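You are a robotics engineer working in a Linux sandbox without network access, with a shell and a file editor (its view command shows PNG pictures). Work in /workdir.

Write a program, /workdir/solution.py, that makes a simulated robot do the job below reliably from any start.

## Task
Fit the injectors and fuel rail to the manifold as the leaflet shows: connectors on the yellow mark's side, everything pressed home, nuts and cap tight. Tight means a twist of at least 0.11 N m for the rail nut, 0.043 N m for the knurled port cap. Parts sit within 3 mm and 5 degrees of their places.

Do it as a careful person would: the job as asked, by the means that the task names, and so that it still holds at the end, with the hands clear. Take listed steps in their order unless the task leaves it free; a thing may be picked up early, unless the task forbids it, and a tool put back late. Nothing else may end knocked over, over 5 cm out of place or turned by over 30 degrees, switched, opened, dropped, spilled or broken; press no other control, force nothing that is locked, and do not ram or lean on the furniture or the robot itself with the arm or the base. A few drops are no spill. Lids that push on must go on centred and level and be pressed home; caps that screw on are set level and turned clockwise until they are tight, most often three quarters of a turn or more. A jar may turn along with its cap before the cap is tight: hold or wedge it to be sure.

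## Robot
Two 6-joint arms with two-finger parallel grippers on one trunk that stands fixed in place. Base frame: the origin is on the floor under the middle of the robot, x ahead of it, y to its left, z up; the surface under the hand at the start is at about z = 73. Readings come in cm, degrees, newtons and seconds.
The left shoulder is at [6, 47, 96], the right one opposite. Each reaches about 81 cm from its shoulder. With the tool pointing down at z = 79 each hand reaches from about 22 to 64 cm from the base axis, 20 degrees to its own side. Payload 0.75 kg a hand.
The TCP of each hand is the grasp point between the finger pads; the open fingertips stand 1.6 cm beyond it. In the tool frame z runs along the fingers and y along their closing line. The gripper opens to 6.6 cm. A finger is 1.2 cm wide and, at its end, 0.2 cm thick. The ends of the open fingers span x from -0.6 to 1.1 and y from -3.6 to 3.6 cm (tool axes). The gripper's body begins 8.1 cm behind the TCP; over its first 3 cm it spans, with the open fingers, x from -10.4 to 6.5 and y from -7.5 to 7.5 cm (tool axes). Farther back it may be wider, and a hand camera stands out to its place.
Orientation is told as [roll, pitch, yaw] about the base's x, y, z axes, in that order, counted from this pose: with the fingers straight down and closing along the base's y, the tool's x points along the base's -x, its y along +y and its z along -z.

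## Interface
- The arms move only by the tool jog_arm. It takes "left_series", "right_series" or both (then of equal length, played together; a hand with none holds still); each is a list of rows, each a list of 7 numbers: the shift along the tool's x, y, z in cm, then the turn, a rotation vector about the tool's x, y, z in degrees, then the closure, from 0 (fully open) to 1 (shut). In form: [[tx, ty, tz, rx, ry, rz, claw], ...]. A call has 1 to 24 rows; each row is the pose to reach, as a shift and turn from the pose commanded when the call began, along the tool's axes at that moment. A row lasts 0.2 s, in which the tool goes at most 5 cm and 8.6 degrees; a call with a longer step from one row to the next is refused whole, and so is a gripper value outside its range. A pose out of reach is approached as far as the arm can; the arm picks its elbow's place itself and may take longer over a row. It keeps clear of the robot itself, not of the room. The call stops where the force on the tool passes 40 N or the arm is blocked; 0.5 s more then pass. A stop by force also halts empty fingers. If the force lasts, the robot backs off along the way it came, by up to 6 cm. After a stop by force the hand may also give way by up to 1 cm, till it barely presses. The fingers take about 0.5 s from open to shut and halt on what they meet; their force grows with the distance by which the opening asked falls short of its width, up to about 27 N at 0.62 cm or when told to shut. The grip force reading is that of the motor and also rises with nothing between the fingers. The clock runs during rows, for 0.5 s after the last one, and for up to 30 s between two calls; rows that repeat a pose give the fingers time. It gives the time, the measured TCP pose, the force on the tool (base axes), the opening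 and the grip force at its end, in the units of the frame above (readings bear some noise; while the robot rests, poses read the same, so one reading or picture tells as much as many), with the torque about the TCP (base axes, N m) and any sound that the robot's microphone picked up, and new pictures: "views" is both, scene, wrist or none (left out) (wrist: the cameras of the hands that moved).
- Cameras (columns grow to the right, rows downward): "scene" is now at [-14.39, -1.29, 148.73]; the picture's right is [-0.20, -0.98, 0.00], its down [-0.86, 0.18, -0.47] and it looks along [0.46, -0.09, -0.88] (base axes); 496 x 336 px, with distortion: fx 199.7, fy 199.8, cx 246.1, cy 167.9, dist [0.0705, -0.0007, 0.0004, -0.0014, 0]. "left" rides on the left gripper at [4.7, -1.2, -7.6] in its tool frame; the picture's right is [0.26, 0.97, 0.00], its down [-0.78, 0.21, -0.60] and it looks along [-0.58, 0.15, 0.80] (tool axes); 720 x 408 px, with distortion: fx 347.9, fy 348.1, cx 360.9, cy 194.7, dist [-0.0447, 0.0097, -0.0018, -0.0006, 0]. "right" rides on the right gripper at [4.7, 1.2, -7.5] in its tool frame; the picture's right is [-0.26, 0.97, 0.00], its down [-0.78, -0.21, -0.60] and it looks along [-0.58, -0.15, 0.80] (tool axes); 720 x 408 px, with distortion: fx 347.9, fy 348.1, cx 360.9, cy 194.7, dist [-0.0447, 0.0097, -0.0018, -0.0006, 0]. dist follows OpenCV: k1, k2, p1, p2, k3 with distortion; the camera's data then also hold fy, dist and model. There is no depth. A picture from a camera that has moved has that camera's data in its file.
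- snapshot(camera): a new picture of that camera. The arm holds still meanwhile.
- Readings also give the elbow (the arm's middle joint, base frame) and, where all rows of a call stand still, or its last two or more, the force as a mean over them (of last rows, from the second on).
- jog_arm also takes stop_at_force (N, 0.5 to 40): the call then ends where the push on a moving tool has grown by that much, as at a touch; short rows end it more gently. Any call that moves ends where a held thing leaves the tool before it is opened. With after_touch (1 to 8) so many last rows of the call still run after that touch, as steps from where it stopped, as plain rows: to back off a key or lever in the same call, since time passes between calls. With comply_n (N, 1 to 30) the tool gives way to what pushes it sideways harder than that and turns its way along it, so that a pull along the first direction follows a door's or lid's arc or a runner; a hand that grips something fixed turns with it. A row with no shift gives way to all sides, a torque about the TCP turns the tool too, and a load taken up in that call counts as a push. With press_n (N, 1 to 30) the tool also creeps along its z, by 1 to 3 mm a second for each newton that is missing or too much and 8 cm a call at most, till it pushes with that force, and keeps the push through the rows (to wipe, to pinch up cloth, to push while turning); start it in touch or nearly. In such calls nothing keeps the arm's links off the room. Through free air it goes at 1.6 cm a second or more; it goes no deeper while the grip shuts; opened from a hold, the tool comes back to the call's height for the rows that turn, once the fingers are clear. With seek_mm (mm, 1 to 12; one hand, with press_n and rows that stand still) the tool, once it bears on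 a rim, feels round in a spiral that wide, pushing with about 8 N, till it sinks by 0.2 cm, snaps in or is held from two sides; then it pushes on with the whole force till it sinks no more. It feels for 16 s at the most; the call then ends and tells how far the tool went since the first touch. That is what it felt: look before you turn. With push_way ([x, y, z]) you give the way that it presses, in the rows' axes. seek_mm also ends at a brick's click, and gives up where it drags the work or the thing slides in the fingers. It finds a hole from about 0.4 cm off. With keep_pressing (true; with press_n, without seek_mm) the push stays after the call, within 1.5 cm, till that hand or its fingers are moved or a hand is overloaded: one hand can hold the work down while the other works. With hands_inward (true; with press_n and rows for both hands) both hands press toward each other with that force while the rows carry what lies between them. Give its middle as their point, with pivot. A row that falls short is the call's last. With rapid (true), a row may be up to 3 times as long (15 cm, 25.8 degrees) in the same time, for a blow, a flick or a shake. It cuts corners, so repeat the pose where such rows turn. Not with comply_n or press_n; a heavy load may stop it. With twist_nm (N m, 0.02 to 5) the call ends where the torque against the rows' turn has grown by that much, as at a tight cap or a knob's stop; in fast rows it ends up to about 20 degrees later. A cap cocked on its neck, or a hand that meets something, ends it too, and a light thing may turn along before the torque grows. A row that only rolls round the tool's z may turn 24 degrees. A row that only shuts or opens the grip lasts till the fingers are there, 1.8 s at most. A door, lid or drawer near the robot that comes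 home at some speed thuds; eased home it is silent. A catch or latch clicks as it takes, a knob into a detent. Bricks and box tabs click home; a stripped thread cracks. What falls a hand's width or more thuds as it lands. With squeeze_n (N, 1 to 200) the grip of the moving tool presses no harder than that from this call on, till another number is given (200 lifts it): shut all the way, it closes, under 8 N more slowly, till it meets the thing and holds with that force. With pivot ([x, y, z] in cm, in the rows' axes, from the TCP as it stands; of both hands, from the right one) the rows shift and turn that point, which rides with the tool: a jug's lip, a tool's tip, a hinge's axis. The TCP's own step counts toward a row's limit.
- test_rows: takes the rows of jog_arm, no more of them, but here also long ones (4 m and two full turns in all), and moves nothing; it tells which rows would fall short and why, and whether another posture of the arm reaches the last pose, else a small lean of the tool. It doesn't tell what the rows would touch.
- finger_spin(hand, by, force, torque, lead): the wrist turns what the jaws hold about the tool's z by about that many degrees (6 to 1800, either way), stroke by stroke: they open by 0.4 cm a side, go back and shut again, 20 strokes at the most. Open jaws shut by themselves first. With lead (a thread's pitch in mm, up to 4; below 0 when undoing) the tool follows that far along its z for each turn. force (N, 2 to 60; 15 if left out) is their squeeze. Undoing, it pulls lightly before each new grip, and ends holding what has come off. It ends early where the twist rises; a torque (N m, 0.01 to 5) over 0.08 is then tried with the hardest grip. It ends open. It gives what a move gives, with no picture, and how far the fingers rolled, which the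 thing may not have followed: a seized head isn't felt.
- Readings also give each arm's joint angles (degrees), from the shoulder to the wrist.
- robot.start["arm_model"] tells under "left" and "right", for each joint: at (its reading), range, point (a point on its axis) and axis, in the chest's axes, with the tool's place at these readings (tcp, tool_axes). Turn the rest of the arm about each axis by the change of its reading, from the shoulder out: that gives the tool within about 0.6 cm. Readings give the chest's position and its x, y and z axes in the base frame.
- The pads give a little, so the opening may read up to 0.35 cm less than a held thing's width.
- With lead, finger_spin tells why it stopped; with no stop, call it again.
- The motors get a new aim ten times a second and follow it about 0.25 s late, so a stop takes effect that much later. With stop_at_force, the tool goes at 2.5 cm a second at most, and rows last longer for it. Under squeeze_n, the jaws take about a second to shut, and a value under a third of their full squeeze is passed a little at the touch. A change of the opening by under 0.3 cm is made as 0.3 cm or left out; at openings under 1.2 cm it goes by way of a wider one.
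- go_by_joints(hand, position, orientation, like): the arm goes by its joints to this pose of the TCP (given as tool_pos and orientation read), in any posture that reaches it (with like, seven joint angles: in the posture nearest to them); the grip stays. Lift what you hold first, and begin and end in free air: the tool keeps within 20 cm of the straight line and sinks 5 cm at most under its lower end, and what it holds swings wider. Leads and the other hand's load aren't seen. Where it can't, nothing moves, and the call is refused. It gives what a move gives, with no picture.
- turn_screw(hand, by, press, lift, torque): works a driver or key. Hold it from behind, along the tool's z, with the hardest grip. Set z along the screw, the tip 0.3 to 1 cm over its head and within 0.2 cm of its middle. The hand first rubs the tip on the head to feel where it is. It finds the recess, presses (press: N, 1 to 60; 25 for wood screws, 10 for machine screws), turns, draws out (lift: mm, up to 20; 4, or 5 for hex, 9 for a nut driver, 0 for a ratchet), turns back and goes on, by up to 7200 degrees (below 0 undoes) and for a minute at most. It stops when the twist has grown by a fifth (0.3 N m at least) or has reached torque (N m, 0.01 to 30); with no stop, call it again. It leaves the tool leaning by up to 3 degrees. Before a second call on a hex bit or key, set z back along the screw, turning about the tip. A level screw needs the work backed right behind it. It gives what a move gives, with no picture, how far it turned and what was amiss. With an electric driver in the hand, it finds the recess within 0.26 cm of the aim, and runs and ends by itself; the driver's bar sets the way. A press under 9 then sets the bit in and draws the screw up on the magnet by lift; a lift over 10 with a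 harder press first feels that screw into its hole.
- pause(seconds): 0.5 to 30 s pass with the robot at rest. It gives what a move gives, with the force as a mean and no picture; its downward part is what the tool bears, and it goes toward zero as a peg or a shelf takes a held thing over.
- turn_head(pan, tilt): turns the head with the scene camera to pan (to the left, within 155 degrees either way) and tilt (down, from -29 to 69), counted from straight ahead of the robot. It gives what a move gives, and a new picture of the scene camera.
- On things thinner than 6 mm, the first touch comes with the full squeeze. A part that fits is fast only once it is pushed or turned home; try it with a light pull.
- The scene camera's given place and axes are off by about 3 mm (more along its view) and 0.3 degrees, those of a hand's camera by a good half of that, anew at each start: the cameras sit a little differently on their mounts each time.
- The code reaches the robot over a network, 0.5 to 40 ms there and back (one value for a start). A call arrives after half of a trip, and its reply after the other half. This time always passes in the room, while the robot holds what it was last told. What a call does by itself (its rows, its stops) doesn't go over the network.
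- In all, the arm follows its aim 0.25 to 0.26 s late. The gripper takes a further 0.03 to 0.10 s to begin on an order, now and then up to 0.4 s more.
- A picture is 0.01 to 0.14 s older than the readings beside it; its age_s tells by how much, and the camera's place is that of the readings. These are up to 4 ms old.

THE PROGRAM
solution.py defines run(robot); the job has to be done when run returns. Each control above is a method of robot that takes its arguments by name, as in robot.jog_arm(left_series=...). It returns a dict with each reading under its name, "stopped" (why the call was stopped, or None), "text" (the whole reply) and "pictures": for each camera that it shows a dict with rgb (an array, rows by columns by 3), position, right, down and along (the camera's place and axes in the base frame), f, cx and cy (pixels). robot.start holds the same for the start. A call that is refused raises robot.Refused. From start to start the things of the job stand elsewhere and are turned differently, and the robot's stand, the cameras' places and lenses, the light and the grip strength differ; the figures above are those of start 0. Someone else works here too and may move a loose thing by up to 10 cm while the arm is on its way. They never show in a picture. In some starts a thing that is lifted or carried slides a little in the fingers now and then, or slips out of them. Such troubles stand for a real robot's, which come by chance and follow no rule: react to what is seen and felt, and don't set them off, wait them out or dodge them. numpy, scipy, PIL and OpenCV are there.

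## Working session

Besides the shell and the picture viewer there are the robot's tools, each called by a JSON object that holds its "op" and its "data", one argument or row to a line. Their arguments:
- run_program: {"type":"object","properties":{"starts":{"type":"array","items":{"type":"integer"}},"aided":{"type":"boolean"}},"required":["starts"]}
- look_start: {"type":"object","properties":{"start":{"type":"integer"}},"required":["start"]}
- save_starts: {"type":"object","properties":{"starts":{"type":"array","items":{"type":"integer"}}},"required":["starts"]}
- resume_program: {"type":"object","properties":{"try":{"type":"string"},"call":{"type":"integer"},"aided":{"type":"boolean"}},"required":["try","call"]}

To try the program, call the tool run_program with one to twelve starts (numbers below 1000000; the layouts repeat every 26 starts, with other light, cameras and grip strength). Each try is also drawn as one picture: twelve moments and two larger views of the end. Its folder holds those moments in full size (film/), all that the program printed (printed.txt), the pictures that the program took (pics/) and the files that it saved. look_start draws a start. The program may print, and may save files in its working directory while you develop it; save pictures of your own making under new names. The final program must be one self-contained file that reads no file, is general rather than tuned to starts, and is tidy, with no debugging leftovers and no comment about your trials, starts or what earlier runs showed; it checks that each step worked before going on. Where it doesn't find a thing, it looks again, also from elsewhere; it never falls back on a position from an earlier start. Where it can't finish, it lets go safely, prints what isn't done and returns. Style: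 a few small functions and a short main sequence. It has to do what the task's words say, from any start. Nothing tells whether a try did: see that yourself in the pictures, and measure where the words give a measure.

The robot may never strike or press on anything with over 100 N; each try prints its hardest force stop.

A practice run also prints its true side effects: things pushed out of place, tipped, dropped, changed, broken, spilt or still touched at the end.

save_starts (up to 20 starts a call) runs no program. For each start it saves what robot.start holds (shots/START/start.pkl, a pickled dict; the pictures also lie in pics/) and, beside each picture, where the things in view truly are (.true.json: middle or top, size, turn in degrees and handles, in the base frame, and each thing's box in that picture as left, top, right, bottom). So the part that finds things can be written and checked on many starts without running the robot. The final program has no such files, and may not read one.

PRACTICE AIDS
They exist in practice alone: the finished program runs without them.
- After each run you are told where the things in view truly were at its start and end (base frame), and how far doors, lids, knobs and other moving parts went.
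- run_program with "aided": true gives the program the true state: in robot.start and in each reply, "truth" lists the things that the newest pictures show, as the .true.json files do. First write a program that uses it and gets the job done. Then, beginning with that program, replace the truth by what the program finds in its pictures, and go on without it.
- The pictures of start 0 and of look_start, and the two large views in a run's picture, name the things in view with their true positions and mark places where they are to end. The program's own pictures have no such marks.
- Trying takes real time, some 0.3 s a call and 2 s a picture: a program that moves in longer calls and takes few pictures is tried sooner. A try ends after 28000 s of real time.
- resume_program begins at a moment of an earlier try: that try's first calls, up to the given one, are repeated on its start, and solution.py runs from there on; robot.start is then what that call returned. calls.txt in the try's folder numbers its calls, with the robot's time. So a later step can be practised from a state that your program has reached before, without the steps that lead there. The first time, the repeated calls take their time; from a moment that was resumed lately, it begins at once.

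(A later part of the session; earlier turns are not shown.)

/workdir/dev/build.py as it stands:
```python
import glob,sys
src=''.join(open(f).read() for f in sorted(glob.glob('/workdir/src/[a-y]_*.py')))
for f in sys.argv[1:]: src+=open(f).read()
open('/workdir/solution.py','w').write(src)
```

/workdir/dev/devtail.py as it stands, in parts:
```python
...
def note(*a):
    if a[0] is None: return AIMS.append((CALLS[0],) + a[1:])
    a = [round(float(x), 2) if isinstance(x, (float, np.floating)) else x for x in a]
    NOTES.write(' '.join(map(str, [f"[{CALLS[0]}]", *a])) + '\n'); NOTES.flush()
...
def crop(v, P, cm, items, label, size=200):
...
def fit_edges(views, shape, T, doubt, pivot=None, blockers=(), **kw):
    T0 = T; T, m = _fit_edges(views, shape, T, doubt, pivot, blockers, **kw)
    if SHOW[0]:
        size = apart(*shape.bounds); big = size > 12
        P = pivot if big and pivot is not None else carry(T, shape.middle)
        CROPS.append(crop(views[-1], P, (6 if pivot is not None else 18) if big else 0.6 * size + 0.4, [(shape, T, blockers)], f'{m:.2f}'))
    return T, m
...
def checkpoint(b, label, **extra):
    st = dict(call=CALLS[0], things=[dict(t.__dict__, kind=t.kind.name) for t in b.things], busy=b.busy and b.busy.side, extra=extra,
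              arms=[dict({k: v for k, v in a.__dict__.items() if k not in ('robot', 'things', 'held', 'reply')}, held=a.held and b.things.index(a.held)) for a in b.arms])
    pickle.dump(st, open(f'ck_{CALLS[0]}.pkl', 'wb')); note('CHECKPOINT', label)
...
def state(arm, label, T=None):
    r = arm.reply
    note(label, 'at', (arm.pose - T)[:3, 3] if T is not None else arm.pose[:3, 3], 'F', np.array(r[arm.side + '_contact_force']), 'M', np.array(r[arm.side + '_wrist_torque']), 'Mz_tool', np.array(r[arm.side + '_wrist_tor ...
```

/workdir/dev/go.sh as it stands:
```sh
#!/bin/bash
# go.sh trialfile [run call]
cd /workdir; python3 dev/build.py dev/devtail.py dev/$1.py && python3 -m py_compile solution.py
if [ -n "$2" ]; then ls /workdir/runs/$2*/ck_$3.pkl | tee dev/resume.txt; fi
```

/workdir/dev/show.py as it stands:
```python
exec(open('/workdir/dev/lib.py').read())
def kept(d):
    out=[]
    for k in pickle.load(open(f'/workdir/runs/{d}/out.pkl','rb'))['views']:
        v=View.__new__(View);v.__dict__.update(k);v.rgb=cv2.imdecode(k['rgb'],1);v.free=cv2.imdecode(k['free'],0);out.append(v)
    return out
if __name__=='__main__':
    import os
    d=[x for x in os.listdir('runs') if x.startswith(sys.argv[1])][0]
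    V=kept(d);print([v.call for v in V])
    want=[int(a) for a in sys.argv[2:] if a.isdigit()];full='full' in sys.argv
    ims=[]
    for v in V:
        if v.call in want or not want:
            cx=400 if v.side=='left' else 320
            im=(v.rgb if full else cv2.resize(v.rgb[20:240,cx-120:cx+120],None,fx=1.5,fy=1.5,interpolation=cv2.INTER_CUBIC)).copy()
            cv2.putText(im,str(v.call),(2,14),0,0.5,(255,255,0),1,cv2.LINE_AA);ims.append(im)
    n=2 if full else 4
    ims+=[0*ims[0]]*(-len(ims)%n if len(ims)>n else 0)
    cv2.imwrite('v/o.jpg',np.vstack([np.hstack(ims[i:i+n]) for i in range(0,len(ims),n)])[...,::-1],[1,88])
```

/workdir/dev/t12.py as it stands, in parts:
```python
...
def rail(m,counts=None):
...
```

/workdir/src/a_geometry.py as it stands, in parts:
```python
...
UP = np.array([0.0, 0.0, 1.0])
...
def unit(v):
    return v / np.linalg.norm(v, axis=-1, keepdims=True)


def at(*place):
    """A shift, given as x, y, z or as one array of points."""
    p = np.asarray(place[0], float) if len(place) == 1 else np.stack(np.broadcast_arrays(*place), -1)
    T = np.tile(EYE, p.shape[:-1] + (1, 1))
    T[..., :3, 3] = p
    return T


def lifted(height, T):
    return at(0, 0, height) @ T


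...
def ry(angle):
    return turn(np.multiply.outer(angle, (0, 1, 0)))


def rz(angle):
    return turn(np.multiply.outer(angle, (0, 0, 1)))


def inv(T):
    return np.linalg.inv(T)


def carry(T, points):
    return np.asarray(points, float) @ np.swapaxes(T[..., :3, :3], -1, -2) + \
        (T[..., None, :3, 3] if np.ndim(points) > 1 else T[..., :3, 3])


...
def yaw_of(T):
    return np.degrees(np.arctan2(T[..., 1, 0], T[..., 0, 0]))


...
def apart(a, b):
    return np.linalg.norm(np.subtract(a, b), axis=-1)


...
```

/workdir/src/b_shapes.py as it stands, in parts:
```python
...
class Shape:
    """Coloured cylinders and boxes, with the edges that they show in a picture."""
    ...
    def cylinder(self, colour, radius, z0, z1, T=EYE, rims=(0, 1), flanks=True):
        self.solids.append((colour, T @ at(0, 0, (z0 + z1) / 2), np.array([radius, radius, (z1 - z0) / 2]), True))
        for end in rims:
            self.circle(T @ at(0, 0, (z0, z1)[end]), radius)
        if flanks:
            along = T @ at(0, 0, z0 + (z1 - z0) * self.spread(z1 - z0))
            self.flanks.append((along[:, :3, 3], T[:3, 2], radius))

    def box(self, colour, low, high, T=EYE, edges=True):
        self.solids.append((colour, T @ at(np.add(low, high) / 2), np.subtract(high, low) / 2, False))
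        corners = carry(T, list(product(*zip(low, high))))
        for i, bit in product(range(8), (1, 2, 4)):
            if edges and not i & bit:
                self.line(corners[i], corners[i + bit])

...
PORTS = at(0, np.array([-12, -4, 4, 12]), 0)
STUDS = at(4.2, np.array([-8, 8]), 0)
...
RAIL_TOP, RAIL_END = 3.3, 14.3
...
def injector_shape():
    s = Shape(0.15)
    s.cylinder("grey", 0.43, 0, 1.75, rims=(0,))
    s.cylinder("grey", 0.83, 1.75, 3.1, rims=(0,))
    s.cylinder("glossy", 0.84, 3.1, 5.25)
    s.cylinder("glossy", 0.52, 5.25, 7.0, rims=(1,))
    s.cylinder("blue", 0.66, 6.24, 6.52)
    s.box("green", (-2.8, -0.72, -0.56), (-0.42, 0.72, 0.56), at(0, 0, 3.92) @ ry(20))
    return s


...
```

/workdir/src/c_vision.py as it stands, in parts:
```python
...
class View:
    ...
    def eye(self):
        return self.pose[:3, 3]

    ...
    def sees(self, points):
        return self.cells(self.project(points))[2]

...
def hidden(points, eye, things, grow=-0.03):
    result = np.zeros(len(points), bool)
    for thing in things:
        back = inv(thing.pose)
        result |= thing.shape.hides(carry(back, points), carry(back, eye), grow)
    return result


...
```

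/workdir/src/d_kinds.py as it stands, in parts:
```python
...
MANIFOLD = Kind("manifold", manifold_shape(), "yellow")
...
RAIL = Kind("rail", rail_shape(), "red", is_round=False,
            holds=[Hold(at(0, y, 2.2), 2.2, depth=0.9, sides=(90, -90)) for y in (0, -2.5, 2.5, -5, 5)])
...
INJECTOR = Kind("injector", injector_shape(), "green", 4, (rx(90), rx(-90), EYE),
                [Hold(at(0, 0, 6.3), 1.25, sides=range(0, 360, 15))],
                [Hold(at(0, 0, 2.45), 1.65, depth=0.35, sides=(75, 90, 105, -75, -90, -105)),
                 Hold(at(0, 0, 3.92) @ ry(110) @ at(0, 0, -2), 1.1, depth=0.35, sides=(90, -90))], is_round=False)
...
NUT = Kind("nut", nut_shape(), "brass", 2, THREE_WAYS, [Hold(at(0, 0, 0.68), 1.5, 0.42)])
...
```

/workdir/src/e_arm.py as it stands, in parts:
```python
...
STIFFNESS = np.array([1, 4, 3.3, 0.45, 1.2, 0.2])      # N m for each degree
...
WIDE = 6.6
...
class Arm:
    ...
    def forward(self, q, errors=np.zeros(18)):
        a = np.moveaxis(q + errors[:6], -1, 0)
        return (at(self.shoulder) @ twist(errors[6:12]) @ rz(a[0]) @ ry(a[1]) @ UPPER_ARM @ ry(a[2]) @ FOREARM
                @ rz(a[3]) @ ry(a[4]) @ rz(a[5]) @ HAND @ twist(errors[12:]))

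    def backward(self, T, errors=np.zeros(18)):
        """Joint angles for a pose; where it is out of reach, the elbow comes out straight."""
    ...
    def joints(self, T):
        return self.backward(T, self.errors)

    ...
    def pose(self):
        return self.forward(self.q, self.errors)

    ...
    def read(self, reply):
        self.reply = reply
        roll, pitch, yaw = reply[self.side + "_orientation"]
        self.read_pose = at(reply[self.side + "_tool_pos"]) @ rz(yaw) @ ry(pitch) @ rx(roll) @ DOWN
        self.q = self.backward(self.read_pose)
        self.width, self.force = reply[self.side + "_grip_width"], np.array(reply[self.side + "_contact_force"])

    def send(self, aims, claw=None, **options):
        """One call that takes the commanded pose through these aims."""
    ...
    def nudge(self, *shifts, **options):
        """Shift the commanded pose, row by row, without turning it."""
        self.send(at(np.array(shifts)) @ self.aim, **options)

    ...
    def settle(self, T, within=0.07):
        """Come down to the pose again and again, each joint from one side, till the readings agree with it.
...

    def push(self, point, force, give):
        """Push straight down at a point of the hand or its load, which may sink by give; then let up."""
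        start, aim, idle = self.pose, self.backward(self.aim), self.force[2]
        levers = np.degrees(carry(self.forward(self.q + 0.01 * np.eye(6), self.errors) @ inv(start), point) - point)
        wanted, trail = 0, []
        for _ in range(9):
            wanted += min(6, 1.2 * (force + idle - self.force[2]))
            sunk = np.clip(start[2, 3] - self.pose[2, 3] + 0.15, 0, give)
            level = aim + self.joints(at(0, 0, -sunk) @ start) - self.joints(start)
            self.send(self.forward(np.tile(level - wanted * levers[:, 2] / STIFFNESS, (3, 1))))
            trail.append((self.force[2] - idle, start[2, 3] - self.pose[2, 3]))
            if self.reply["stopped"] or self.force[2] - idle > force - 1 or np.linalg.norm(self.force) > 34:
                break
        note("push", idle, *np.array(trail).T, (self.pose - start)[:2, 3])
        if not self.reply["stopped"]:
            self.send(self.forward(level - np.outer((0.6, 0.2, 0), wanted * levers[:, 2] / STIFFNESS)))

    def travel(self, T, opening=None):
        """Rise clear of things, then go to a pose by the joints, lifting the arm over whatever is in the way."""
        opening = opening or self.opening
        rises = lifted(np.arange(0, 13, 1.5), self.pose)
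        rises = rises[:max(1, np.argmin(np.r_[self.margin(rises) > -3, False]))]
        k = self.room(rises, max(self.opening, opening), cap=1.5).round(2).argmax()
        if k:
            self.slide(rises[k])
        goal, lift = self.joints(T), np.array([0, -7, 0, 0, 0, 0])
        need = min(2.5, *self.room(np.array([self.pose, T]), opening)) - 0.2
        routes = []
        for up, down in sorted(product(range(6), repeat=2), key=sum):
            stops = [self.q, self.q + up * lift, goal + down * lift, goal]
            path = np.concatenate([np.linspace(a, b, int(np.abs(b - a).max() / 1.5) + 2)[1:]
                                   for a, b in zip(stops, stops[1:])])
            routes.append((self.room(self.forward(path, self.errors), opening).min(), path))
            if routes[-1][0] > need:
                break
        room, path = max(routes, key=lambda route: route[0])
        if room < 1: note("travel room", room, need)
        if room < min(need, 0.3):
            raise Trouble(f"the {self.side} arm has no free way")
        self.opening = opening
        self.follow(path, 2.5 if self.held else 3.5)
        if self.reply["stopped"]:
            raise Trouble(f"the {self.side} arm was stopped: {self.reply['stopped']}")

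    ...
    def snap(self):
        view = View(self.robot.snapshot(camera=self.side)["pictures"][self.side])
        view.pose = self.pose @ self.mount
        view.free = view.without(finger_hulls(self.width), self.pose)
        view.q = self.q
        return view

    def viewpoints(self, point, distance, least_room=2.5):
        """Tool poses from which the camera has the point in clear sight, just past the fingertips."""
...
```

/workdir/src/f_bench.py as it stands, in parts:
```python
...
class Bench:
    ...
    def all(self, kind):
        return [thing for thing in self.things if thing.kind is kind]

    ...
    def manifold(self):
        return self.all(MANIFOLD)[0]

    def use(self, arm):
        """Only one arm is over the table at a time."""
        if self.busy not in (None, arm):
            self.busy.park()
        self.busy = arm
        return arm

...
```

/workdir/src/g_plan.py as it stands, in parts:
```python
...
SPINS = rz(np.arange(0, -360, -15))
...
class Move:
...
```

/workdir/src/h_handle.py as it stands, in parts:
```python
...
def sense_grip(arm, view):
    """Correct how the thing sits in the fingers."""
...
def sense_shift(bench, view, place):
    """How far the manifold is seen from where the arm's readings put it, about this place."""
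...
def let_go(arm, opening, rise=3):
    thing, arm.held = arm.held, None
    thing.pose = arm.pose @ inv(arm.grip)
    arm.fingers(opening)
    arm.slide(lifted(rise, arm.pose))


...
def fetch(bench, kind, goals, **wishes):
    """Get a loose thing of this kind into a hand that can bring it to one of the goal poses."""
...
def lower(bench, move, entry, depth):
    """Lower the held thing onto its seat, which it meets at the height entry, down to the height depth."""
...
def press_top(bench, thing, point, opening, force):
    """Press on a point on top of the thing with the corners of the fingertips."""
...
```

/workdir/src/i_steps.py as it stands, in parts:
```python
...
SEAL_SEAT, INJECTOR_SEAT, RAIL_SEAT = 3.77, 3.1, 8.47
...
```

```bash
cd /workdir && grep -v -E "hover|\] settle \[[0-9. ]*\]|manifold|tor seal|in hand" runs/022_start0/notes.txt | cut -c1-170
```

```text
[318] inspect injector 0.38 [52.76 11.31 74.59] 100.38
[318] plan injector left relay cost 0.28 7.6 pitch 105.0 top True hold 1
[327] shut 1.56 27.1 [ 0.13  0.11 -0.  ] [-0.54  0.32 -0.03]
[341] inspect injector 0.4 [37.91 11.24 73.81] 90.05
[341] plan injector right direct cost 0.55 3.07 pitch 60.0 top True hold 0
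[350] shut 1.22 26.8 [-0.12 -0.02  0.  ] [ 0.15 -0.35 -0.12]
[351] yaw -89.96
[353]    truth injector [46.3, -16.0, 84.4] [80.9, 87.9] tilt 1 yaw 179.0 mine [ 46.65 -15.76  84.31] 1.87 -88.4
[356]    truth injector [46.5, -15.9, 82.5] [79.0, 86.1] tilt 1 yaw 178.0 mine [ 46.88 -15.7   82.48] 0.88 -89.1
[360] lowered [-0.1   0.01  1.17] [-2.7 -3.4  5.2]
[362]    truth injector [46.5, -16.0, 80.0] [76.5, 83.5] tilt 1 yaw 177.0 mine [ 46.86 -15.8   80.01] 1.28 -89.86
[362] to turn 90.14 [-0.09  0.01  0.44]
[365]    truth injector [46.5, -16.0, 79.7] [76.2, 83.2] tilt 0 yaw 179.0 mine [ 46.86 -15.8   80.01] 1.28 -89.86
[365] stroke right 0.01 0.0 7
[378] shut 1.22 27.0 [-0.    0.08  0.14] [-0.22 -0.04  0.23]
[380]    truth injector [45.4, -17.0, 79.9] [76.3, 83.4] tilt 2 yaw -91.0 mine [ 45.83 -16.69  79.76] 2.02 -3.02
[380] to turn 3.09 [0.09 0.08 0.15]
[382]    truth injector [45.4, -17.0, 79.9] [76.3, 83.4] tilt 2 yaw -88.0 mine [ 45.86 -16.69  79.75] 2.17 -0.05
[382] to turn 0.23 [0.1  0.08 0.13]
[385]    ! jog_arm None heard: snap
[387] push -2.1 [ 5.3 15.9 19.6 23.3 30.7] [0.14 0.19 0.32 0.65 0.66] [ 0.11 -0.18]
[388] left [ 0.2  -0.08 -0.51]
[391]    truth injector [45.5, -17.0, 79.6] [76.1, 83.1] tilt 0 yaw -88.0 mine [ 45.88 -16.77  79.59] 0.01 0.04
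[391] CHECKPOINT injector
[396] inspect injector 0.47 [37.2  14.9  73.85] 90.03
[396] plan injector left direct cost 2.12 3.43 pitch 60.0 top True hold 0
[404] settle [-16.     0.07]
[405] shut 1.22 26.7 [-0.12 -0.04 -0.3 ] [ 0.04 -0.16 -0.46]
[406] yaw -134.96
[409]    truth injector [47.0, -8.2, 83.3] [79.7, 86.8] tilt 1 yaw 133.0 mine [47.47 -7.81 83.38] 1.82 -134.96
[412]    truth injector [47.1, -8.3, 82.1] [78.6, 85.6] tilt 1 yaw 133.0 mine [47.62 -7.95 82.18] 0.4 -135.58
[415] lowered [ 0.08 -0.08  1.61] [-6.8 10.1  7.9]
[417]    truth injector [47.2, -8.3, 81.6] [78.1, 85.2] tilt 1 yaw 135.0 mine [47.67 -7.89 81.67] 0.79 -135.65
[424] lowered [ 0.06 -0.07  1.68] [-6.8 10.4  7.6]
[426]    truth injector [47.2, -8.4, 81.5] [77.9, 85.0] tilt 2 yaw 135.0 mine [47.67 -7.96 81.54] 0.89 -134.96
[433] lowered [ 0.   -0.07  1.66] [-4.5  8.5  7.9]
[435]    truth injector [47.3, -8.3, 81.5] [78.0, 85.0] tilt 0 yaw 135.0 mine [47.72 -7.86 81.62] 0.88 -134.36
[442] lowered [ 0.13 -0.04  0.89] [-7.  11.7  6. ]
[444]    truth injector [47.3, -8.3, 80.1] [76.5, 83.6] tilt 1 yaw 134.0 mine [47.76 -7.87 80.14] 0.28 -134.6
[444] to turn 135.01 [0.05 0.01 0.53]
[447]    truth injector [47.2, -8.3, 79.7] [76.2, 83.2] tilt 0 yaw 136.0 mine [47.76 -7.87 80.14] 0.28 -134.6
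[447] stroke right 0.12 7.5 8
[458] shut 1.22 26.8 [0.02 0.04 0.17] [-0.1  -0.09  0.22]
[460]    truth injector [45.5, -8.8, 79.7] [76.2, 83.3] tilt 1 yaw -104.0 mine [45.74 -8.56 79.81] 1.76 -12.97
[460] to turn 13.04 [-0.05  0.02  0.3 ]
[463]    truth injector [45.5, -8.7, 79.7] [76.2, 83.2] tilt 0 yaw -103.0 mine [45.74 -8.56 79.81] 1.76 -12.97
[463] stroke right 0.02 7.5 1
[473] shut 1.22 26.5 [-0.02 -0.05  0.05] [-0.04  0.13  0.19]
[475]    truth injector [45.5, -9.0, 79.7] [76.2, 83.2] tilt 0 yaw -91.0 mine [45.79 -8.73 79.76] 1.11 -2.43
[475] to turn 2.6 [-0.02  0.06  0.23]
[477]    truth injector [45.5, -9.0, 79.8] [76.2, 83.3] tilt 0 yaw -88.0 mine [45.82 -8.76 79.77] 1.06 0.44
[477] to turn -0.38 [-0.02 -0.    0.24]
[481]    ! jog_arm stopped in row 2 (right hand): the force on the tool passed its limit at 44 N (the readings are from after the stop); the commanded pose is now the mea
[481] push 1.5 [ 9.2 17.1 21.1  0.9] [0.03 0.04 0.41 0.67] [-0.01 -0.13]
[481] left [-0.02 -0.16 -0.43]
[484]    truth injector [45.5, -9.1, 79.6] [76.1, 83.1] tilt 0 yaw -86.0 mine [45.87 -8.77 79.6 ] 0.01 0.04
[484] CHECKPOINT injector
[489] inspect injector 0.44 [69.15 35.02 73.74] 90.0
[489] plan injector left relay cost 1.89 6.64 pitch 90.0 top False hold 1
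[497] shut 1.56 27.5 [-0.02  0.08 -0.09] [0.07 0.29 0.15]
[510] inspect injector 0.42 [27.09 13.37 73.8 ] 89.36
[510] plan injector left direct cost 0.32 2.64 pitch 37.5 top True hold 0
[519] shut 1.22 27.3 [ 0.07 -0.06  0.05] [-0.19  0.03 -0.01]
[520] yaw -104.96
[522]    truth injector [47.0, 0.0, 83.9] [80.4, 87.4] tilt 0 yaw 167.0 mine [47.35  0.33 84.01] 0.86 -103.03
[526]    truth injector [46.7, 0.0, 82.5] [79.0, 86.0] tilt 1 yaw 165.0 mine [47.07  0.27 82.55] 0.74 -104.55
[533] lowered [-0.01  0.02  1.  ] [ 0.6 -0.4  5.2]
[535]    truth injector [46.8, 0.0, 79.8] [76.2, 83.3] tilt 1 yaw 165.0 mine [47.13  0.31 79.85] 1.37 -104.92
[535] to turn 105.07 [-0.04  0.14  0.25]
[538]    truth injector [46.8, 0.0, 79.7] [76.2, 83.2] tilt 0 yaw 165.0 mine [47.13  0.31 79.85] 1.37 -104.92
[538] stroke right 0.48 30.0 8
[550] shut 1.22 26.8 [ 0.05 -0.11  0.19] [ 0.51  0.02 -0.13]
[552]    truth injector [45.5, -1.0, 80.0] [76.4, 83.5] tilt 1 yaw -91.0 mine [45.77 -0.79 80.04] 0.76 0.34
[552] to turn -0.09 [-0.04 -0.03  0.47]
[554]    ! jog_arm None heard: snap
[555] push 1.6 [ 7.5 14.5 25.5] [0.24 0.37 0.44] [0.01 0.06]
[556] left [-0.05  0.02  0.03]
[559]    truth injector [45.5, -1.0, 79.6] [76.1, 83.1] tilt 0 yaw -90.0 mine [45.87 -0.77 79.6 ] 0.01 0.04
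[559] CHECKPOINT injector
[564] inspect injector 0.38 [61.31 38.33 73.72] 89.94
[564] plan injector left relay cost 0.33 5.92 pitch 105.0 top True hold 1
[572] shut 1.56 27.1 [0.16 0.02 0.  ] [-0.35  0.45 -0.35]
[584] inspect injector 0.43 [35.15 26.2  73.94] 90.98
[584] plan injector left direct cost 0.53 2.48 pitch 37.5 top True hold 0
[593] shut 1.22 27.7 [0.07 0.08 0.  ] [-0.09  0.14  0.27]
[594] yaw -59.96
[597]    truth injector [45.9, 8.0, 83.8] [80.3, 87.4] tilt 1 yaw -148.0 mine [46.18  8.25 83.87] 0.49 -59.86
[600]    truth injector [45.9, 8.0, 82.0] [78.5, 85.5] tilt 1 yaw -148.0 mine [46.2   8.24 82.09] 0.41 -59.53
[605] lowered [ 0.05 -0.02  0.88] [-2.7  4.   3.9]
[607]    truth injector [46.0, 7.9, 80.0] [76.5, 83.5] tilt 0 yaw -148.0 mine [46.23  8.18 80.19] 0.99 -60.23
[607] to turn 60.33 [ 0.05 -0.03  0.58]
[610]    truth injector [46.0, 7.9, 79.7] [76.2, 83.2] tilt 0 yaw -148.0 mine [46.23  8.18 80.19] 0.99 -60.23
[610] stroke left 0.03 7.5 5
[619] shut 1.22 27.2 [ 0.06 -0.1   0.13] [ 0.23 -0.    0.23]
[621]    truth injector [45.5, 6.9, 79.7] [76.2, 83.3] tilt 1 yaw -88.0 mine [45.79  7.25 80.16] 3.92 -0.16
[621] to turn 0.18 [0.14 0.05 0.53]
[623]    ! jog_arm None heard: snap
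[625] push 1.7 [ 8.7 16.7 21.  29.8] [0.03 0.17 0.61 0.93] [-0.    0.11]
[626] left [ 0.06  0.17 -0.38]
[629]    truth injector [45.5, 7.0, 79.6] [76.1, 83.1] tilt 0 yaw -88.0 mine [45.86  7.23 79.6 ] 0.01 0.04
[629] CHECKPOINT injector
[633] inspect spacer 0.73 [39.45  0.53 73.06] 0.34
[633] plan spacer right direct cost 0.01 0.09 pitch 22.5 top True hold 0
[646] shut 1.68 27.1 [ 0.01 -0.16  0.1 ] [-0.02  0.09  0.06]
[649]    truth l spacer [50.7, -13.1, 90.5] [89.2, 91.7] tilt 0 yaw 78.0 mine [ 51.07 -12.88  90.52] 1.32 -0.03
[652]    truth l spacer [50.7, -12.9, 88.4] [87.2, 89.7] tilt 1 yaw 78.0 mine [ 51.04 -12.7   88.49] 1.01 0.02
[659] lowered [0.   0.07 3.47] [ 0.9 -0.1  5. ]
[663]    truth l spacer [50.7, -13.0, 83.3] [82.0, 84.5] tilt 0 yaw 77.0 mine [ 51.07 -12.76  83.19] 0.01 0.04
[663] CHECKPOINT spacer
[667] inspect spacer 0.55 [ 54.73 -46.79  72.94] 0.72
[667] plan spacer right direct cost 0.0 0.28 pitch 37.5 top True hold 0
[676] shut 1.68 26.9 [0.04 0.11 0.04] [-0.26  0.11 -0.24]
[680]    truth l spacer [50.9, 3.1, 90.0] [88.7, 91.3] tilt 2 yaw 152.0 mine [51.19  3.33 89.88] 2.38 30.3
[684]    truth l spacer [50.6, 3.1, 88.4] [87.1, 89.7] tilt 2 yaw 152.0 mine [50.93  3.32 88.19] 0.18 29.94
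[691] lowered [-0.05  0.02  3.49] [0.9 1.1 5.3]
[695]    truth l spacer [50.7, 3.0, 83.3] [82.0, 84.5] tilt 0 yaw 152.0 mine [51.06  3.24 83.19] 0.01 0.04
[695] CHECKPOINT spacer
[699] inspect rail 0.48 [29.78 -7.6  72.94] 0.39
[699] plan rail right direct cost 0.0 0.08 pitch 15.0 top True hold 0
[710] shut 2.16 26.9 [0.18 0.05 0.01] [-0.2   0.32 -0.22]
[711] carrying at [29.75 -8.09 78.79] F [  0.5   2.4 -11.3] M [ 0.24 -0.2  -0.07] Mz_tool 0.01 w 2.16
[712]    truth uel rail [31.5, -6.9, 78.3] [75.9, 80.7] tilt 0 yaw -91.0 mine [31.82 -6.78 75.31] 1.77 -1.1
[712] cpu 44.27
```

```bash
cd /workdir && cat > dev/t41.py <<'EOF'
exec(open('/workdir/dev/t40.py').read().split("\nif __name__=='__main__':\n  o=")[0])
V={v.call:v for v in kept('022_start0')}
ims=[]
for c in (353,362,380,382,460,477,552,621):
    v=V[c];T=v.tool@inv(v.grip)
    P=carry(T,(-1,0,5))
    ims.append(crop(v,P,3.2,320,[(INJECTOR.shape,T)]))
cv2.imwrite('v/o.jpg',np.vstack([np.hstack(ims[:4]),np.hstack(ims[4:])])[...,::-1],[1,90])
EOF
python3 dev/t41.py
```

```text
(no output)
```

View /workdir/v/o.jpg

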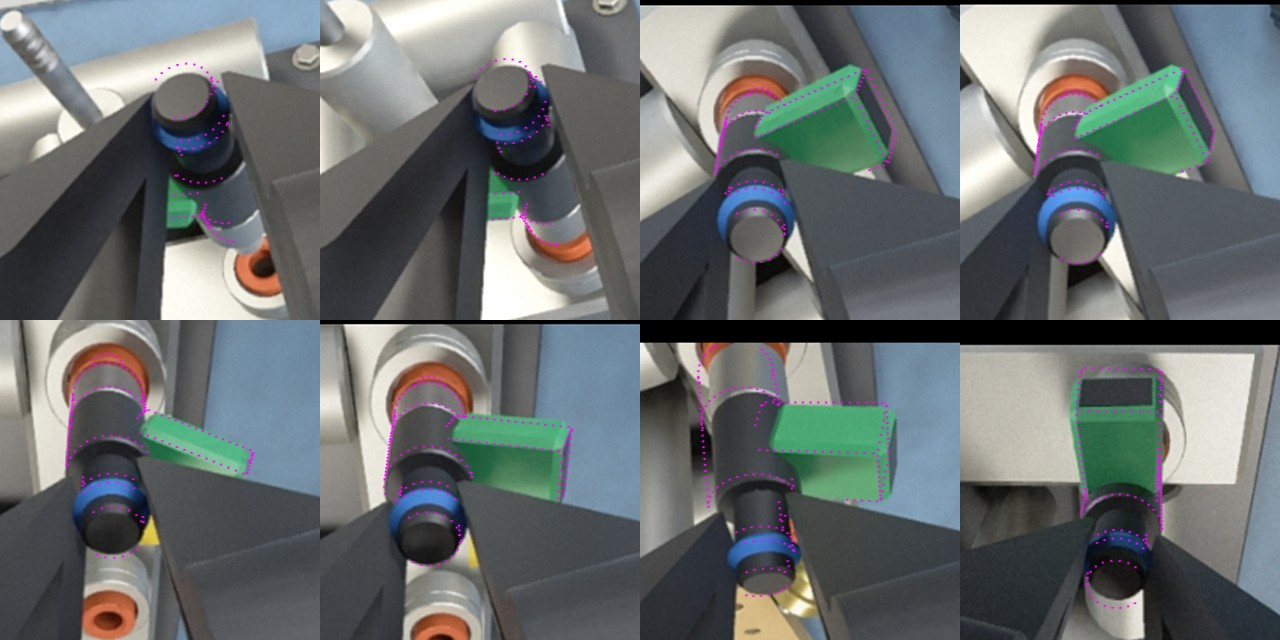

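```bash
cd /workdir && cat > dev/t42.py <<'EOF'
exec(open('/workdir/dev/t40.py').read().split("\nif __name__=='__main__':\n  o=")[0])
V=kept('022_start0');o=pickle.load(open('runs/022_start0/out.pkl','rb'))
TR={c:rep['truth'] for c,name,kw,rep,ex in o['log'] if name=='snapshot' and 'truth' in rep}
def shape(ch,dims=(2.8,0.72,0.56),z=3.92,ang=20):
    s = Shape(0.15)
    s.cylinder("grey", 0.43, 0, 1.75, rims=(0,))
    s.cylinder("grey", 0.83, 1.75, 3.1, rims=(0,))
    s.cylinder("glossy", 0.84, 3.1, 5.25)
    s.cylinder("glossy", 0.52, 5.25, 6.85, rims=())
    s.cylinder("glossy", 0.42, 6.85, 7.0, rims=(1,),flanks=False)
    s.cylinder("blue", 0.66, 6.24, 6.52)
    L,W,H=dims;F=at(0,0,z)@ry(ang)
    if ch==0: s.box("green", (-L,-W,-H), (-0.42,W,H), F)
    else:
        s.box("green", (-L+ch,-W+ch,-H), (-0.42,W-ch,H), F)
        s.box("green", (-L+ch,-W,-H+ch), (-0.42,W,H-ch), F)
        s.box("green", (-L,-W+ch,-H+ch), (-0.42,W-ch,H-ch), F)
    return s
cases=[]
for v in V:
    M=[T for n,T,f in v.things if n=='manifold'][0]
    for t in TR.get(v.call,[]):
        if 'tested' in t['name'] and t['foot_top_z'][0]>76 and t['foot_top_z'][0]<76.6:
            k=np.argmin([abs(p[1,3]+M[1,3]-t['centre'][1]) for p in PORTS]);seat=M@PORTS[k]@at(0,0,t['foot_top_z'][0]-73)
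            v.pose=v.tool@v.mount
            P=carry(seat,(0,0,4))
            if apart(v.eye,P)<19 and v.sees(carry(seat@rz(t['yaw']+90),[(-2.3,0,5)])).all(): cases.append((v,M,seat,(t['yaw']+90+180)%360-180))
print(len(cases))
def est(s,v,M,seat,yaw,d0,doubt=(0.5,0.5,4,0.06,0.06,0.1)):
    M2,_=fit_edges([v],MANIFOLD.shape,M,(0.3,0.15),seat[:3,3]);S=M2@inv(M)@seat
    T,m=fit_edges([v],s,S@rz(yaw+d0),doubt,carry(S,(0,0,4)))
    return (yaw_of(inv(S)@T)-yaw+180)%360-180,m
if __name__=='__main__':
  print([(c[0].call,round(c[0].width,1)) for c in cases])
  for name,s in (('old',INJECTOR.shape),('ch0',shape(0)),('ch.1',shape(0.1)),('ch.15',shape(0.15)),('ch.2',shape(0.2))):
    R=np.array([[est(s,*c,d) for d in (-3,3)] for c in cases])
    print(name,'mean',R[...,0].mean().round(2),'sd',R[...,0].std().round(2),'spread',np.abs(R[:,0,0]-R[:,1,0]).mean().round(2),'match',R[...,1].mean().round(3));print(R[...,0].mean(1).round(1))
EOF
python3 dev/t42.py
```

```text
45
[(365, 2.2), (368, 2.2), (370, 2.2), (380, 1.2), (382, 1.2), (391, 2.2), (412, 1.2), (415, 1.2), (417, 1.2), (424, 1.2), (426, 1.2), (433, 1.2), (435, 1.2), (442, 1.2), (444, 1.2), (451, 2.2), (453, 2.2), (453, 2.2), (463, 2.2), (465, 2.2), (467, 2.2), (475, 1.2), (477, 1.2), (484, 2.2), (526, 1.2), (533, 1.2), (535, 1.2), (538, 2.2), (542, 2.3), (544, 2.3), (544, 2.3), (552, 1.2), (615, 2.2), (621, 1.2), (621, 1.2), (629, 2.3), (629, 2.3), (631, 6.6), (633, 6.6), (633, 6.6), (659, 1.7), (663, 2.8), (684, 1.7), (691, 1.7), (695, 2.8)]
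old mean -0.07 sd 1.25 spread 0.78 match 0.604
[-0.5 -2.2 -2.4  0.4  0.3 -1.4  0.8  1.1  0.8  1.   1.2  1.1  1.2  1.3  1.   0.6 -0.7  1.2 -0.7 -1.4 -1.5 -1.2 -1.6 -1.9 -0.   0.1  0.2  0.7 -1.2 -0.8 -1.7  0.3 -0.4
 -1.   0.2  0.3  0.2 -1.3 -0.3 -0.2  1.7  0.5  1.2  1.   0.8]
ch0 mean -0.16 sd 1.08 spread 0.72 match 0.609
[ 0.3 -2.  -1.   1.1  1.  -0.7 -0.8 -0.5 -0.5 -0.3 -0.1 -0.2 -0.7 -0.4 -0.4  0.6 -0.6  2.2  0.9 -0.1 -0.1  0.6  0.4 -0.3 -1.5 -1.6 -1.2 -1.8 -0.1 -0.7 -0.1  0.3 -0.3
 -1.2  0.1 -0.4 -0.2 -1.3 -0.3 -0.2  1.7  0.6  1.3  1.   0.6]
ch.1 mean 0.34 sd 2.32 spread 1.84 match 0.53
[-0.4  0.3 -0.3  1.   0.8 -1.9 -0.3 -0.2  0.  -1.1  0.5  1.   1.5  0.9  0.6  2.9 -0.4  3.4  2.5 -0.9 -1.4  3.9  3.6  3.3 -4.1 -3.3 -3.7  1.   1.4 -1.2  2.4  0.1  1.7
  0.6 -0.   0.5  0.5  0.   0.9  0.2  1.6 -1.3 -1.2 -2.   2.1]
ch.15 mean -0.54 sd 3.07 spread 2.7 match 0.535
[-0.3  0.2 -0.2  0.9  0.9  0.5 -3.4 -3.2 -3.5 -3.2 -3.1 -3.1 -1.9 -3.  -3.3 -0.  -3.2  3.6  2.8 -0.8 -1.3  3.2  3.1  2.8 -0.5 -4.7 -4.3 -2.2  2.2 -3.6  2.4  4.1  0.3
 -0.5 -0.2 -0.4  0.6 -0.1  0.8 -0.6  1.6  2.6 -2.7 -3.1 -0.4]
ch.2 mean -0.89 sd 3.45 spread 4.06 match 0.517
[-0.3  0.3  0.1  0.7  0.7  0.1 -3.8 -3.8 -4.1 -4.  -3.7 -3.8 -3.7 -3.8 -3.8  0.2 -4.1 -0.1  0.2 -0.5 -0.9  3.2  3.1  0.   0.1 -0.5 -0.6 -1.2  2.6 -4.1  3.1  2.3  0.3
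 -0.3 -1.8 -2.1 -0.3 -0.4  0.6 -1.2  2.3  1.  -3.7 -4.2 -0.7]
```

```bash
cd /workdir && cat > dev/t43.py <<'EOF'
exec(open('/workdir/dev/t42.py').read().split("\nif __name__=='__main__':\n  print([(c")[0])
for dims,z,ang in (((2.8,.72,.56),3.92,20),((2.75,.68,.53),3.92,20),((2.8,.68,.56),3.92,20),((2.8,.72,.52),3.92,20),((2.72,.72,.56),3.92,20),((2.8,.72,.56),4.0,20),((2.8,.72,.56),3.85,20)):
    s=shape(0,dims,z,ang)
    R=np.array([[est(s,*c,d) for d in (-3,3)] for c in cases])
    print(dims,z,ang,'mean',R[...,0].mean().round(2),'sd',R[...,0].std().round(2),'max',np.abs(R[...,0]).max().round(1),'match',R[...,1].mean().round(3))
EOF
python3 dev/t43.py
```

```text
45
(2.8, 0.72, 0.56) 3.92 20 mean -0.16 sd 1.08 max 2.9 match 0.609
(2.75, 0.68, 0.53) 3.92 20 mean 0.19 sd 2.21 max 7.2 match 0.591
(2.8, 0.68, 0.56) 3.92 20 mean 0.11 sd 1.37 max 4.9 match 0.605
(2.8, 0.72, 0.52) 3.92 20 mean -0.06 sd 1.17 max 4.0 match 0.605
(2.72, 0.72, 0.56) 3.92 20 mean 0.18 sd 1.55 max 3.5 match 0.605
(2.8, 0.72, 0.56) 4.0 20 mean -0.45 sd 1.94 max 5.3 match 0.6
(2.8, 0.72, 0.56) 3.85 20 mean 0.1 sd 1.23 max 2.7 match 0.604
```

```bash
cd /workdir && python3 - <<'EOF'
p='src/b_shapes.py';s=open(p).read()
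s=s.replace('''    s.cylinder("glossy", 0.52, 5.25, 7.0, rims=(1,))
''','''    s.cylinder("glossy", 0.52, 5.25, 6.85, rims=())
    s.cylinder("glossy", 0.42, 6.85, 7.0, rims=(1,), flanks=False)
''')
open(p,'w').write(s)
p='src/e_arm.py';s=open(p).read()
old=s[s.index("    def push(self"):s.index("    def travel(self")]
new='''    def push(self, point, force, give):
        """Push straight down at a point of the hand or its load, which may sink by give; tells if it snapped in."""
        start, aim, idle = self.pose, self.backward(self.aim), np.clip(self.force[2], 2, 6)
        levers = np.degrees(carry(self.forward(self.q + 0.01 * np.eye(6), self.errors) @ inv(start), point) - point)
        wanted, trail = 0, []
        for _ in range(12):
            wanted += min(4, force + idle - self.force[2])
            sunk = np.clip(start[2, 3] - self.pose[2, 3] + 0.15, 0, give)
            level = aim + self.joints(lifted(-sunk, start)) - self.joints(start)
            self.send(self.forward(np.tile(level - wanted * levers[:, 2] / STIFFNESS, (3, 1))))
            trail.append((self.force[2] - idle, start[2, 3] - self.pose[2, 3]))
            snapped = self.heard("snap", "click")
            if snapped or self.reply["stopped"] or self.force[2] - idle > force - 1 or np.linalg.norm(self.force) > 34:
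                break
        note("push", idle, *np.array(trail).T, (self.pose - start)[:2, 3], self.force)
        if not self.reply["stopped"]:
            self.send(self.forward(level - np.outer((0.6, 0.2, 0), wanted * levers[:, 2] / STIFFNESS)))
        return snapped

    def heard(self, *sounds):
        return any(line.startswith("heard") and sound in line
                   for line in self.reply["text"].splitlines() for sound in sounds)

'''
s=s.replace(old,new)
open(p,'w').write(s)
EOF
cat > dev/x3.py <<'EOF'


def trial(b, grip, opening):
    arm = b.busy; rail = arm.held
    seat = b.manifold.pose @ at(0, 0, RAIL_SEAT)
    move = Move(arm, opening, None, grip, seat, True)
    global tell
    t0 = tell
    tell = lambda name, near, thing=None: t0('red' if name == 'rail' else name, near, thing)
    target = lower(b, move, 1.83, 0.4)
    state(arm, 'lowered'); arm.snap(); tell('rail', rail.middle, rail)
    checkpoint(b, 'rail lowered', grip=grip, opening=opening)
    arm.push(carry(arm.pose @ inv(arm.grip), (0, 0, 2)), 25, 0.7)
    arm.snap(); tell('rail', rail.middle, rail)
    let_go(arm, opening)
    rail.pose, rail.fitted = seat, True
    arm.snap(); tell('rail', rail.middle, rail)
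    for y in (-11, 11):
        press_top(b, rail, carry(seat, (0, y, RAIL_TOP)), 0.6, 26)
        b.busy.snap(); tell('rail', rail.middle, rail)
    checkpoint(b, 'rail on')
    seat = b.manifold.pose @ STUDS[0] @ at(0, 0, RAIL_SEAT + RAIL_TOP)
    move = fetch(b, NUT, seat @ SPINS, stroke=60)
    arm = move.arm; nut = arm.held
    arm.travel(lifted(4.5, move.target @ arm.grip))
    for height, within in ((1.0, 0.2), (0.3, 0.07)):
        view = arm.snap(); sense_grip(arm, view)
        target = sense_shift(b, view, seat[:3, 3]) @ move.target
        tell('nut', nut.middle, nut)
        arm.settle(lifted(1.48 + height, target @ arm.grip), within)
    checkpoint(b, 'nut over stud', target=target, opening=move.opening)
    for k in range(6):
        arm.nudge(-0.15 * UP, -0.3 * UP)
        state(arm, 'down', target @ arm.grip); arm.snap(); nut.pose = arm.pose @ inv(arm.grip); tell('nut', nut.middle, nut)
        if arm.force[2] > 11: break
EOF
grep -n "CHECKPOINT" runs/022_start0/notes.txt | tail -1; dev/go.sh x3 022 711
```

```text
282:[711] CHECKPOINT rail in hand
/workdir/runs/022_start0/ck_711.pkl
```

```bash
cd /workdir && ls runs/022_start0/; tail -3 runs/022_start0/calls.txt
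```

```text
calls.txt
ck_391.pkl
ck_484.pkl
ck_559.pkl
ck_629.pkl
ck_663.pkl
ck_695.pkl
ck_711.pkl
film
film.png
fits0.jpg
fits1.jpg
fits2.jpg
notes.txt
out.pkl
pics
printed.txt
solution.py
710 1096.6 s jog_arm
711 1097.9 s jog_arm
712 1098.0 s snapshot
```

{"op": "resume_program", "data": {
  "try": "022_start0",
  "call": 711,
  "aided": true
}}

```text
start 0: the program ran to its end; ended at 1204 s after 93 calls; force stops 1, the hardest at 44 N; side effects: w rail nut is still touched; picture: runs/023_start0/film.png
truly, at the start (base frame, cm): orange injector seal middle [60.0, 28.0, 73.5], turned 131.0 degrees; orange injector seal middle [43.3, 33.1, 73.5], turned -151.0 degrees; orange injector seal middle [33.9, 38.0, 73.5], turned 87.0 degrees; orange injector seal middle [36.5, 25.8, 73.5], turned 62.0 degrees; rail spacer middle [39.1, 0.3, 74.2], turned 111.0 degrees; rail spacer middle [54.2, -47.1, 74.2], turned -170.0 degrees; red fuel rail middle [31.6, -6.9, 75.3], turned -91.0 degrees; tested injector middle [55.3, 13.2, 74.1], turned 17.0 degrees; tested injector middle [33.8, 16.5, 73.9], turned 26.0 degrees; tested injector middle [67.5, 31.4, 73.9], turned 122.0 degrees; tested injector middle [62.7, 41.2, 73.9], turned -62.0 degrees; rail nut middle [60.4, -26.1, 73.5], turned -149.0 degrees; rail nut middle [49.3, -28.5, 73.5], turned 35.0 degrees; pressure regulator middle [48.0, 16.7, 75.0], turned 168.0 degrees; knurled port cap middle [39.8, -15.3, 73.8], turned 169.0 degrees; drilled board middle [53.0, 27.5, 74.2], turned -90.0 degrees
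truly, at the end (base frame, cm): orange injector seal middle [46.5, -9.0, 77.4], turned 166.0 degrees; orange injector seal middle [46.5, -1.0, 77.4], turned 139.0 degrees; orange injector seal middle [46.5, 7.0, 77.4], turned -4.0 degrees; rail spacer middle [50.7, -13.0, 83.3], turned 77.0 degrees; rail spacer middle [50.7, 3.0, 83.3], turned 153.0 degrees; red fuel rail middle [48.6, -4.1, 84.2], turned -90.0 degrees; tested injector middle [45.5, -17.0, 79.6], turned -88.0 degrees; tested injector middle [45.5, -9.1, 79.6], turned -86.0 degrees; tested injector middle [45.5, -1.0, 79.6], turned -90.0 degrees; tested injector middle [45.5, 7.0, 79.6], turned -88.0 degrees; rail nut middle [50.7, -13.0, 86.2], turned -40.0 degrees; pressure regulator middle [48.0, 16.7, 75.0], turned 168.0 degrees; knurled port cap middle [39.8, -15.3, 73.8], turned 169.0 degrees; leaflet middle [75.9, -5.9, 86.3], turned -100.0 degrees; drilled board middle [53.0, 27.5, 74.2], turned -90.0 degrees
```

```bash
cd /workdir && grep -v -E "hover|\] settle \[[0-9. ]*\]" runs/023_start0/notes.txt | cut -c1-190
```

```text
[713] in hand 0.65 [-0.02 -0.02  0.03] [-0.74  1.11 -0.51]
[713] manifold 0.72 [-0.06 -0.03  0.06] [ 0.09 -0.07  0.  ]
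[713]    truth uel rail [48.7, -4.3, 88.3] [85.8, 90.8] tilt 1 yaw -90.0 mine [48.99 -4.21 88.24] 1.45 -0.5
[716] in hand 0.66 [-0.    0.    0.03] [-0.17  0.25 -0.07]
[716] manifold 0.68 [-0.03 -0.02  0.1 ] [ 0.05 -0.04  0.12]
[716]    truth uel rail [48.6, -4.1, 86.6] [83.8, 89.4] tilt 2 yaw -90.0 mine [48.94 -4.   86.56] 0.33 -0.01
[721] in hand 0.66 [-0.01  0.    0.01] [-0.03  0.36 -0.18]
[721] lowered [-0.04 -0.02  0.95] [2.5 2.  3. ]
[722] lowered at [46.77 -5.22 84.86] F [1.7 0.9 2.6] M [-0.36  0.19  0.06] Mz_tool -0.02 w 2.16
[723]    truth uel rail [48.6, -4.1, 84.5] [81.7, 87.2] tilt 3 yaw -90.0 mine [48.92 -3.96 84.87] 0.59 -0.31
[723] CHECKPOINT rail lowered
[728] push 2.6 [ 5.2 10.3 18.3 20.5 24.8] [0.19 0.21 0.24 0.24 0.28] [ 0.07 -0.04] [ 7.9  7.4 27.4]
[730]    truth uel rail [48.6, -4.1, 84.2] [81.8, 86.6] tilt 1 yaw -90.0 mine [48.92 -3.96 84.87] 0.59 -0.31
[733]    truth uel rail [48.6, -4.1, 84.2] [81.8, 86.5] tilt 0 yaw -90.0 mine [49.01 -3.89 83.82] 0.01 0.04
[736] manifold 0.74 [ 0.   -0.   -0.02] [ 0.    0.14 -0.1 ]
[749] push 3.8 [ 5.9 12.1 14.8 21.4 26. ] [0.05 0.07 0.07 0.08 0.08] [0.08 0.01] [-10.2  -8.2  29.8]
[750] pressed 0.26 tilt 8.03
[752]    truth uel rail [48.6, -4.1, 84.2] [81.8, 86.5] tilt 0 yaw -90.0 mine [49.01 -3.89 83.82] 0.01 0.04
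[754] manifold 0.66 [-0.05  0.   -0.08] [ 0.   -0.02  0.02]
[765] push 4.8 [ 5.2 10.9 14.6 20.5 25.2] [0.05 0.07 0.07 0.07 0.07] [0.04 0.03] [-3.9 -3.9 30. ]
[766] pressed 0.38 tilt 40.01
[768]    truth uel rail [48.6, -4.1, 84.2] [81.8, 86.5] tilt 0 yaw -90.0 mine [49.01 -3.89 83.82] 0.01 0.04
[768] CHECKPOINT rail on
[773] inspect nut 0.36 [ 49.73 -28.23  72.95] 0.66
[773] plan nut right direct cost 0.27 0.25 pitch 15.0 top True hold 0
[783] shut 1.5 27.0 [ 0.04  0.15 -0.03] [-0.29 -0.13 -0.17]
[787] in hand 0.65 [-0.09  0.04  0.02] [ 0.08 -0.42  0.02]
[787] manifold 0.7 [-0.01 -0.   -0.  ] [-0.06  0.02 -0.03]
[787]    truth rail nut [50.5, -13.0, 89.1] [88.6, 89.6] tilt 1 yaw -41.0 mine [ 50.96 -12.78  89.46] 1.2 15.39
[791] in hand 0.68 [-0.01  0.01  0.01] [-0.24 -0.79 -0.02]
[791] manifold 0.68 [-0.04 -0.02  0.01] [-0.01  0.09  0.01]
[791]    truth rail nut [50.7, -12.7, 87.4] [86.8, 87.9] tilt 1 yaw -41.0 mine [ 51.13 -12.58  87.69] 0.56 14.89
[796] CHECKPOINT nut over stud
[797] down at [0.04 0.02 1.51] F [1.7 0.4 5.6] M [-0.21  0.27 -0.05] Mz_tool 0.01 w 1.5
[798]    truth rail nut [50.7, -13.0, 86.5] [85.8, 87.1] tilt 7 yaw -40.0 mine [ 51.07 -12.77  86.79] 0.05 14.93
[799] down at [ 0.06 -0.04  1.33] F [-2.4 -3.   5.9] M [-0.11  0.24 -0.09] Mz_tool 0.07 w 1.48
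[800]    truth rail nut [50.7, -13.0, 86.3] [85.7, 86.8] tilt 0 yaw -40.0 mine [ 51.09 -12.83  86.61] 0.05 14.84
[801] down at [ 0.07 -0.03  1.32] F [-5.8 -5.5  9.5] M [-0.21  0.33 -0.09] Mz_tool 0.05 w 1.48
[802]    truth rail nut [50.7, -13.0, 86.2] [85.7, 86.8] tilt 0 yaw -40.0 mine [ 51.1  -12.82  86.6 ] 0.05 14.74
[803] down at [ 0.09 -0.03  1.31] F [-6.3 -5.  13.8] M [-0.25  0.36 -0.16] Mz_tool 0.11 w 1.48
[804]    truth rail nut [50.7, -13.0, 86.2] [85.7, 86.7] tilt 0 yaw -40.0 mine [ 51.12 -12.82  86.59] 0.08 14.64
[804] cpu 2.58
```

```bash
cd /workdir && python3 dev/show.py 023 723 752 768 787 791 798 800 804; ls runs/023_start0/pics | tail -5
```

```text
[713, 716, 721, 723, 730, 733, 736, 752, 754, 768, 771, 773, 775, 777, 787, 791, 798, 800, 802, 804]
861_right.png
863_right.json
863_right.png
865_right.json
865_right.png
```

View /workdir/v/o.jpg

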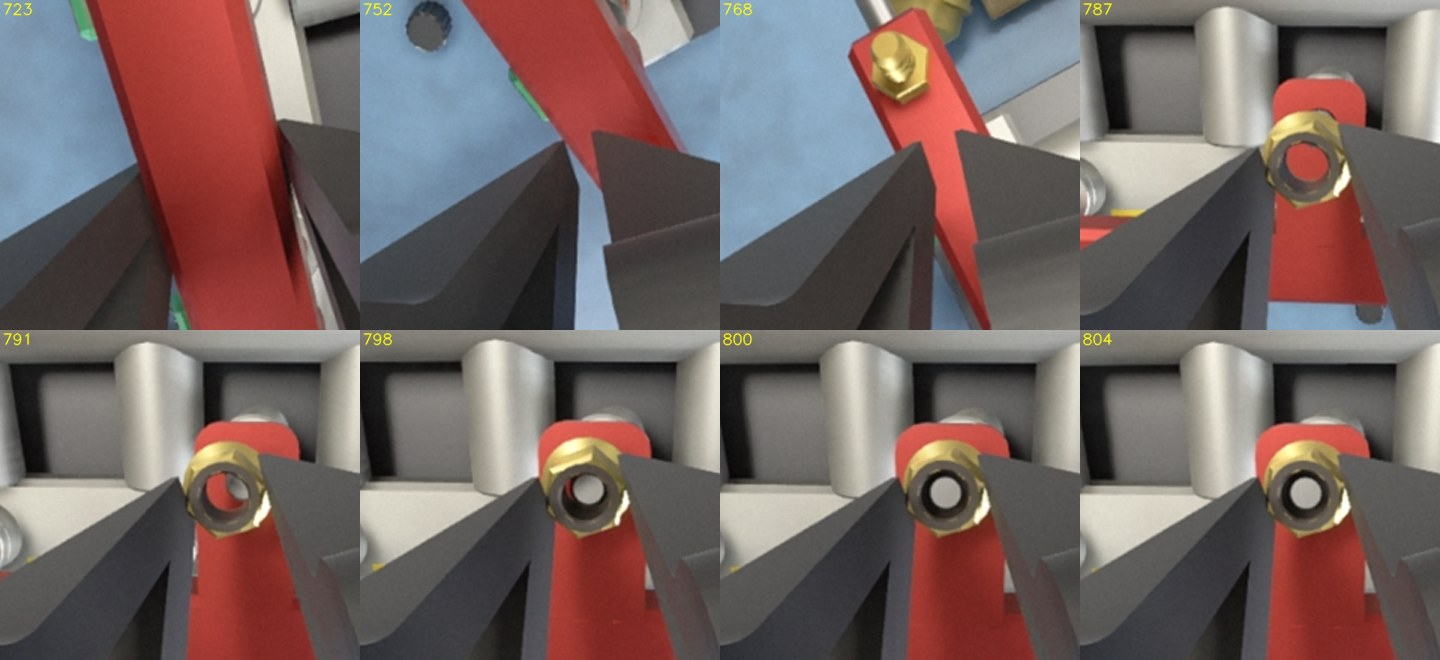

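```bash
cd /workdir && sed -i 's/np.linalg.norm(self.force) > 34/np.linalg.norm(self.force) > 35/' src/e_arm.py && cat > dev/x3.py <<'EOF'


def side(b, point):
    arm = b.use(b.arms[1])
    poses = arm.viewpoints(point, 16)
    eyes = carry(poses, arm.mount[:3, 3])
    rays = unit(eyes - point)
    ok = np.array([not hidden(point[None], e, [t for t in b.things], -0.05)[0] for e in eyes])
    k = (rays[:, 2] - 0.3 * rays[:, 0] + 5 * ~ok).argmin()
    arm.travel(poses[k], WIDE); arm.snap(); note('ray', rays[k])


def trial(b):
    rail = b.all(RAIL)[0]; seat = rail.pose
    P = carry(b.manifold.pose, (4.2, -9.0, 11.3))
    side(b, P)
    press_top(b, rail, carry(seat, (0, 0, RAIL_TOP + 0.3)), 0.6, 32)
    b.busy.snap(); tell('red', rail.middle, rail)
    side(b, P)
    press_top(b, rail, carry(seat, (1.0, -8, RAIL_TOP + 0.3)), 0.6, 32)
    b.busy.snap(); tell('red', rail.middle, rail)
    checkpoint(b, 'rail on')
EOF
dev/go.sh x3 023 768
```

```text
/workdir/runs/023_start0/ck_768.pkl
```

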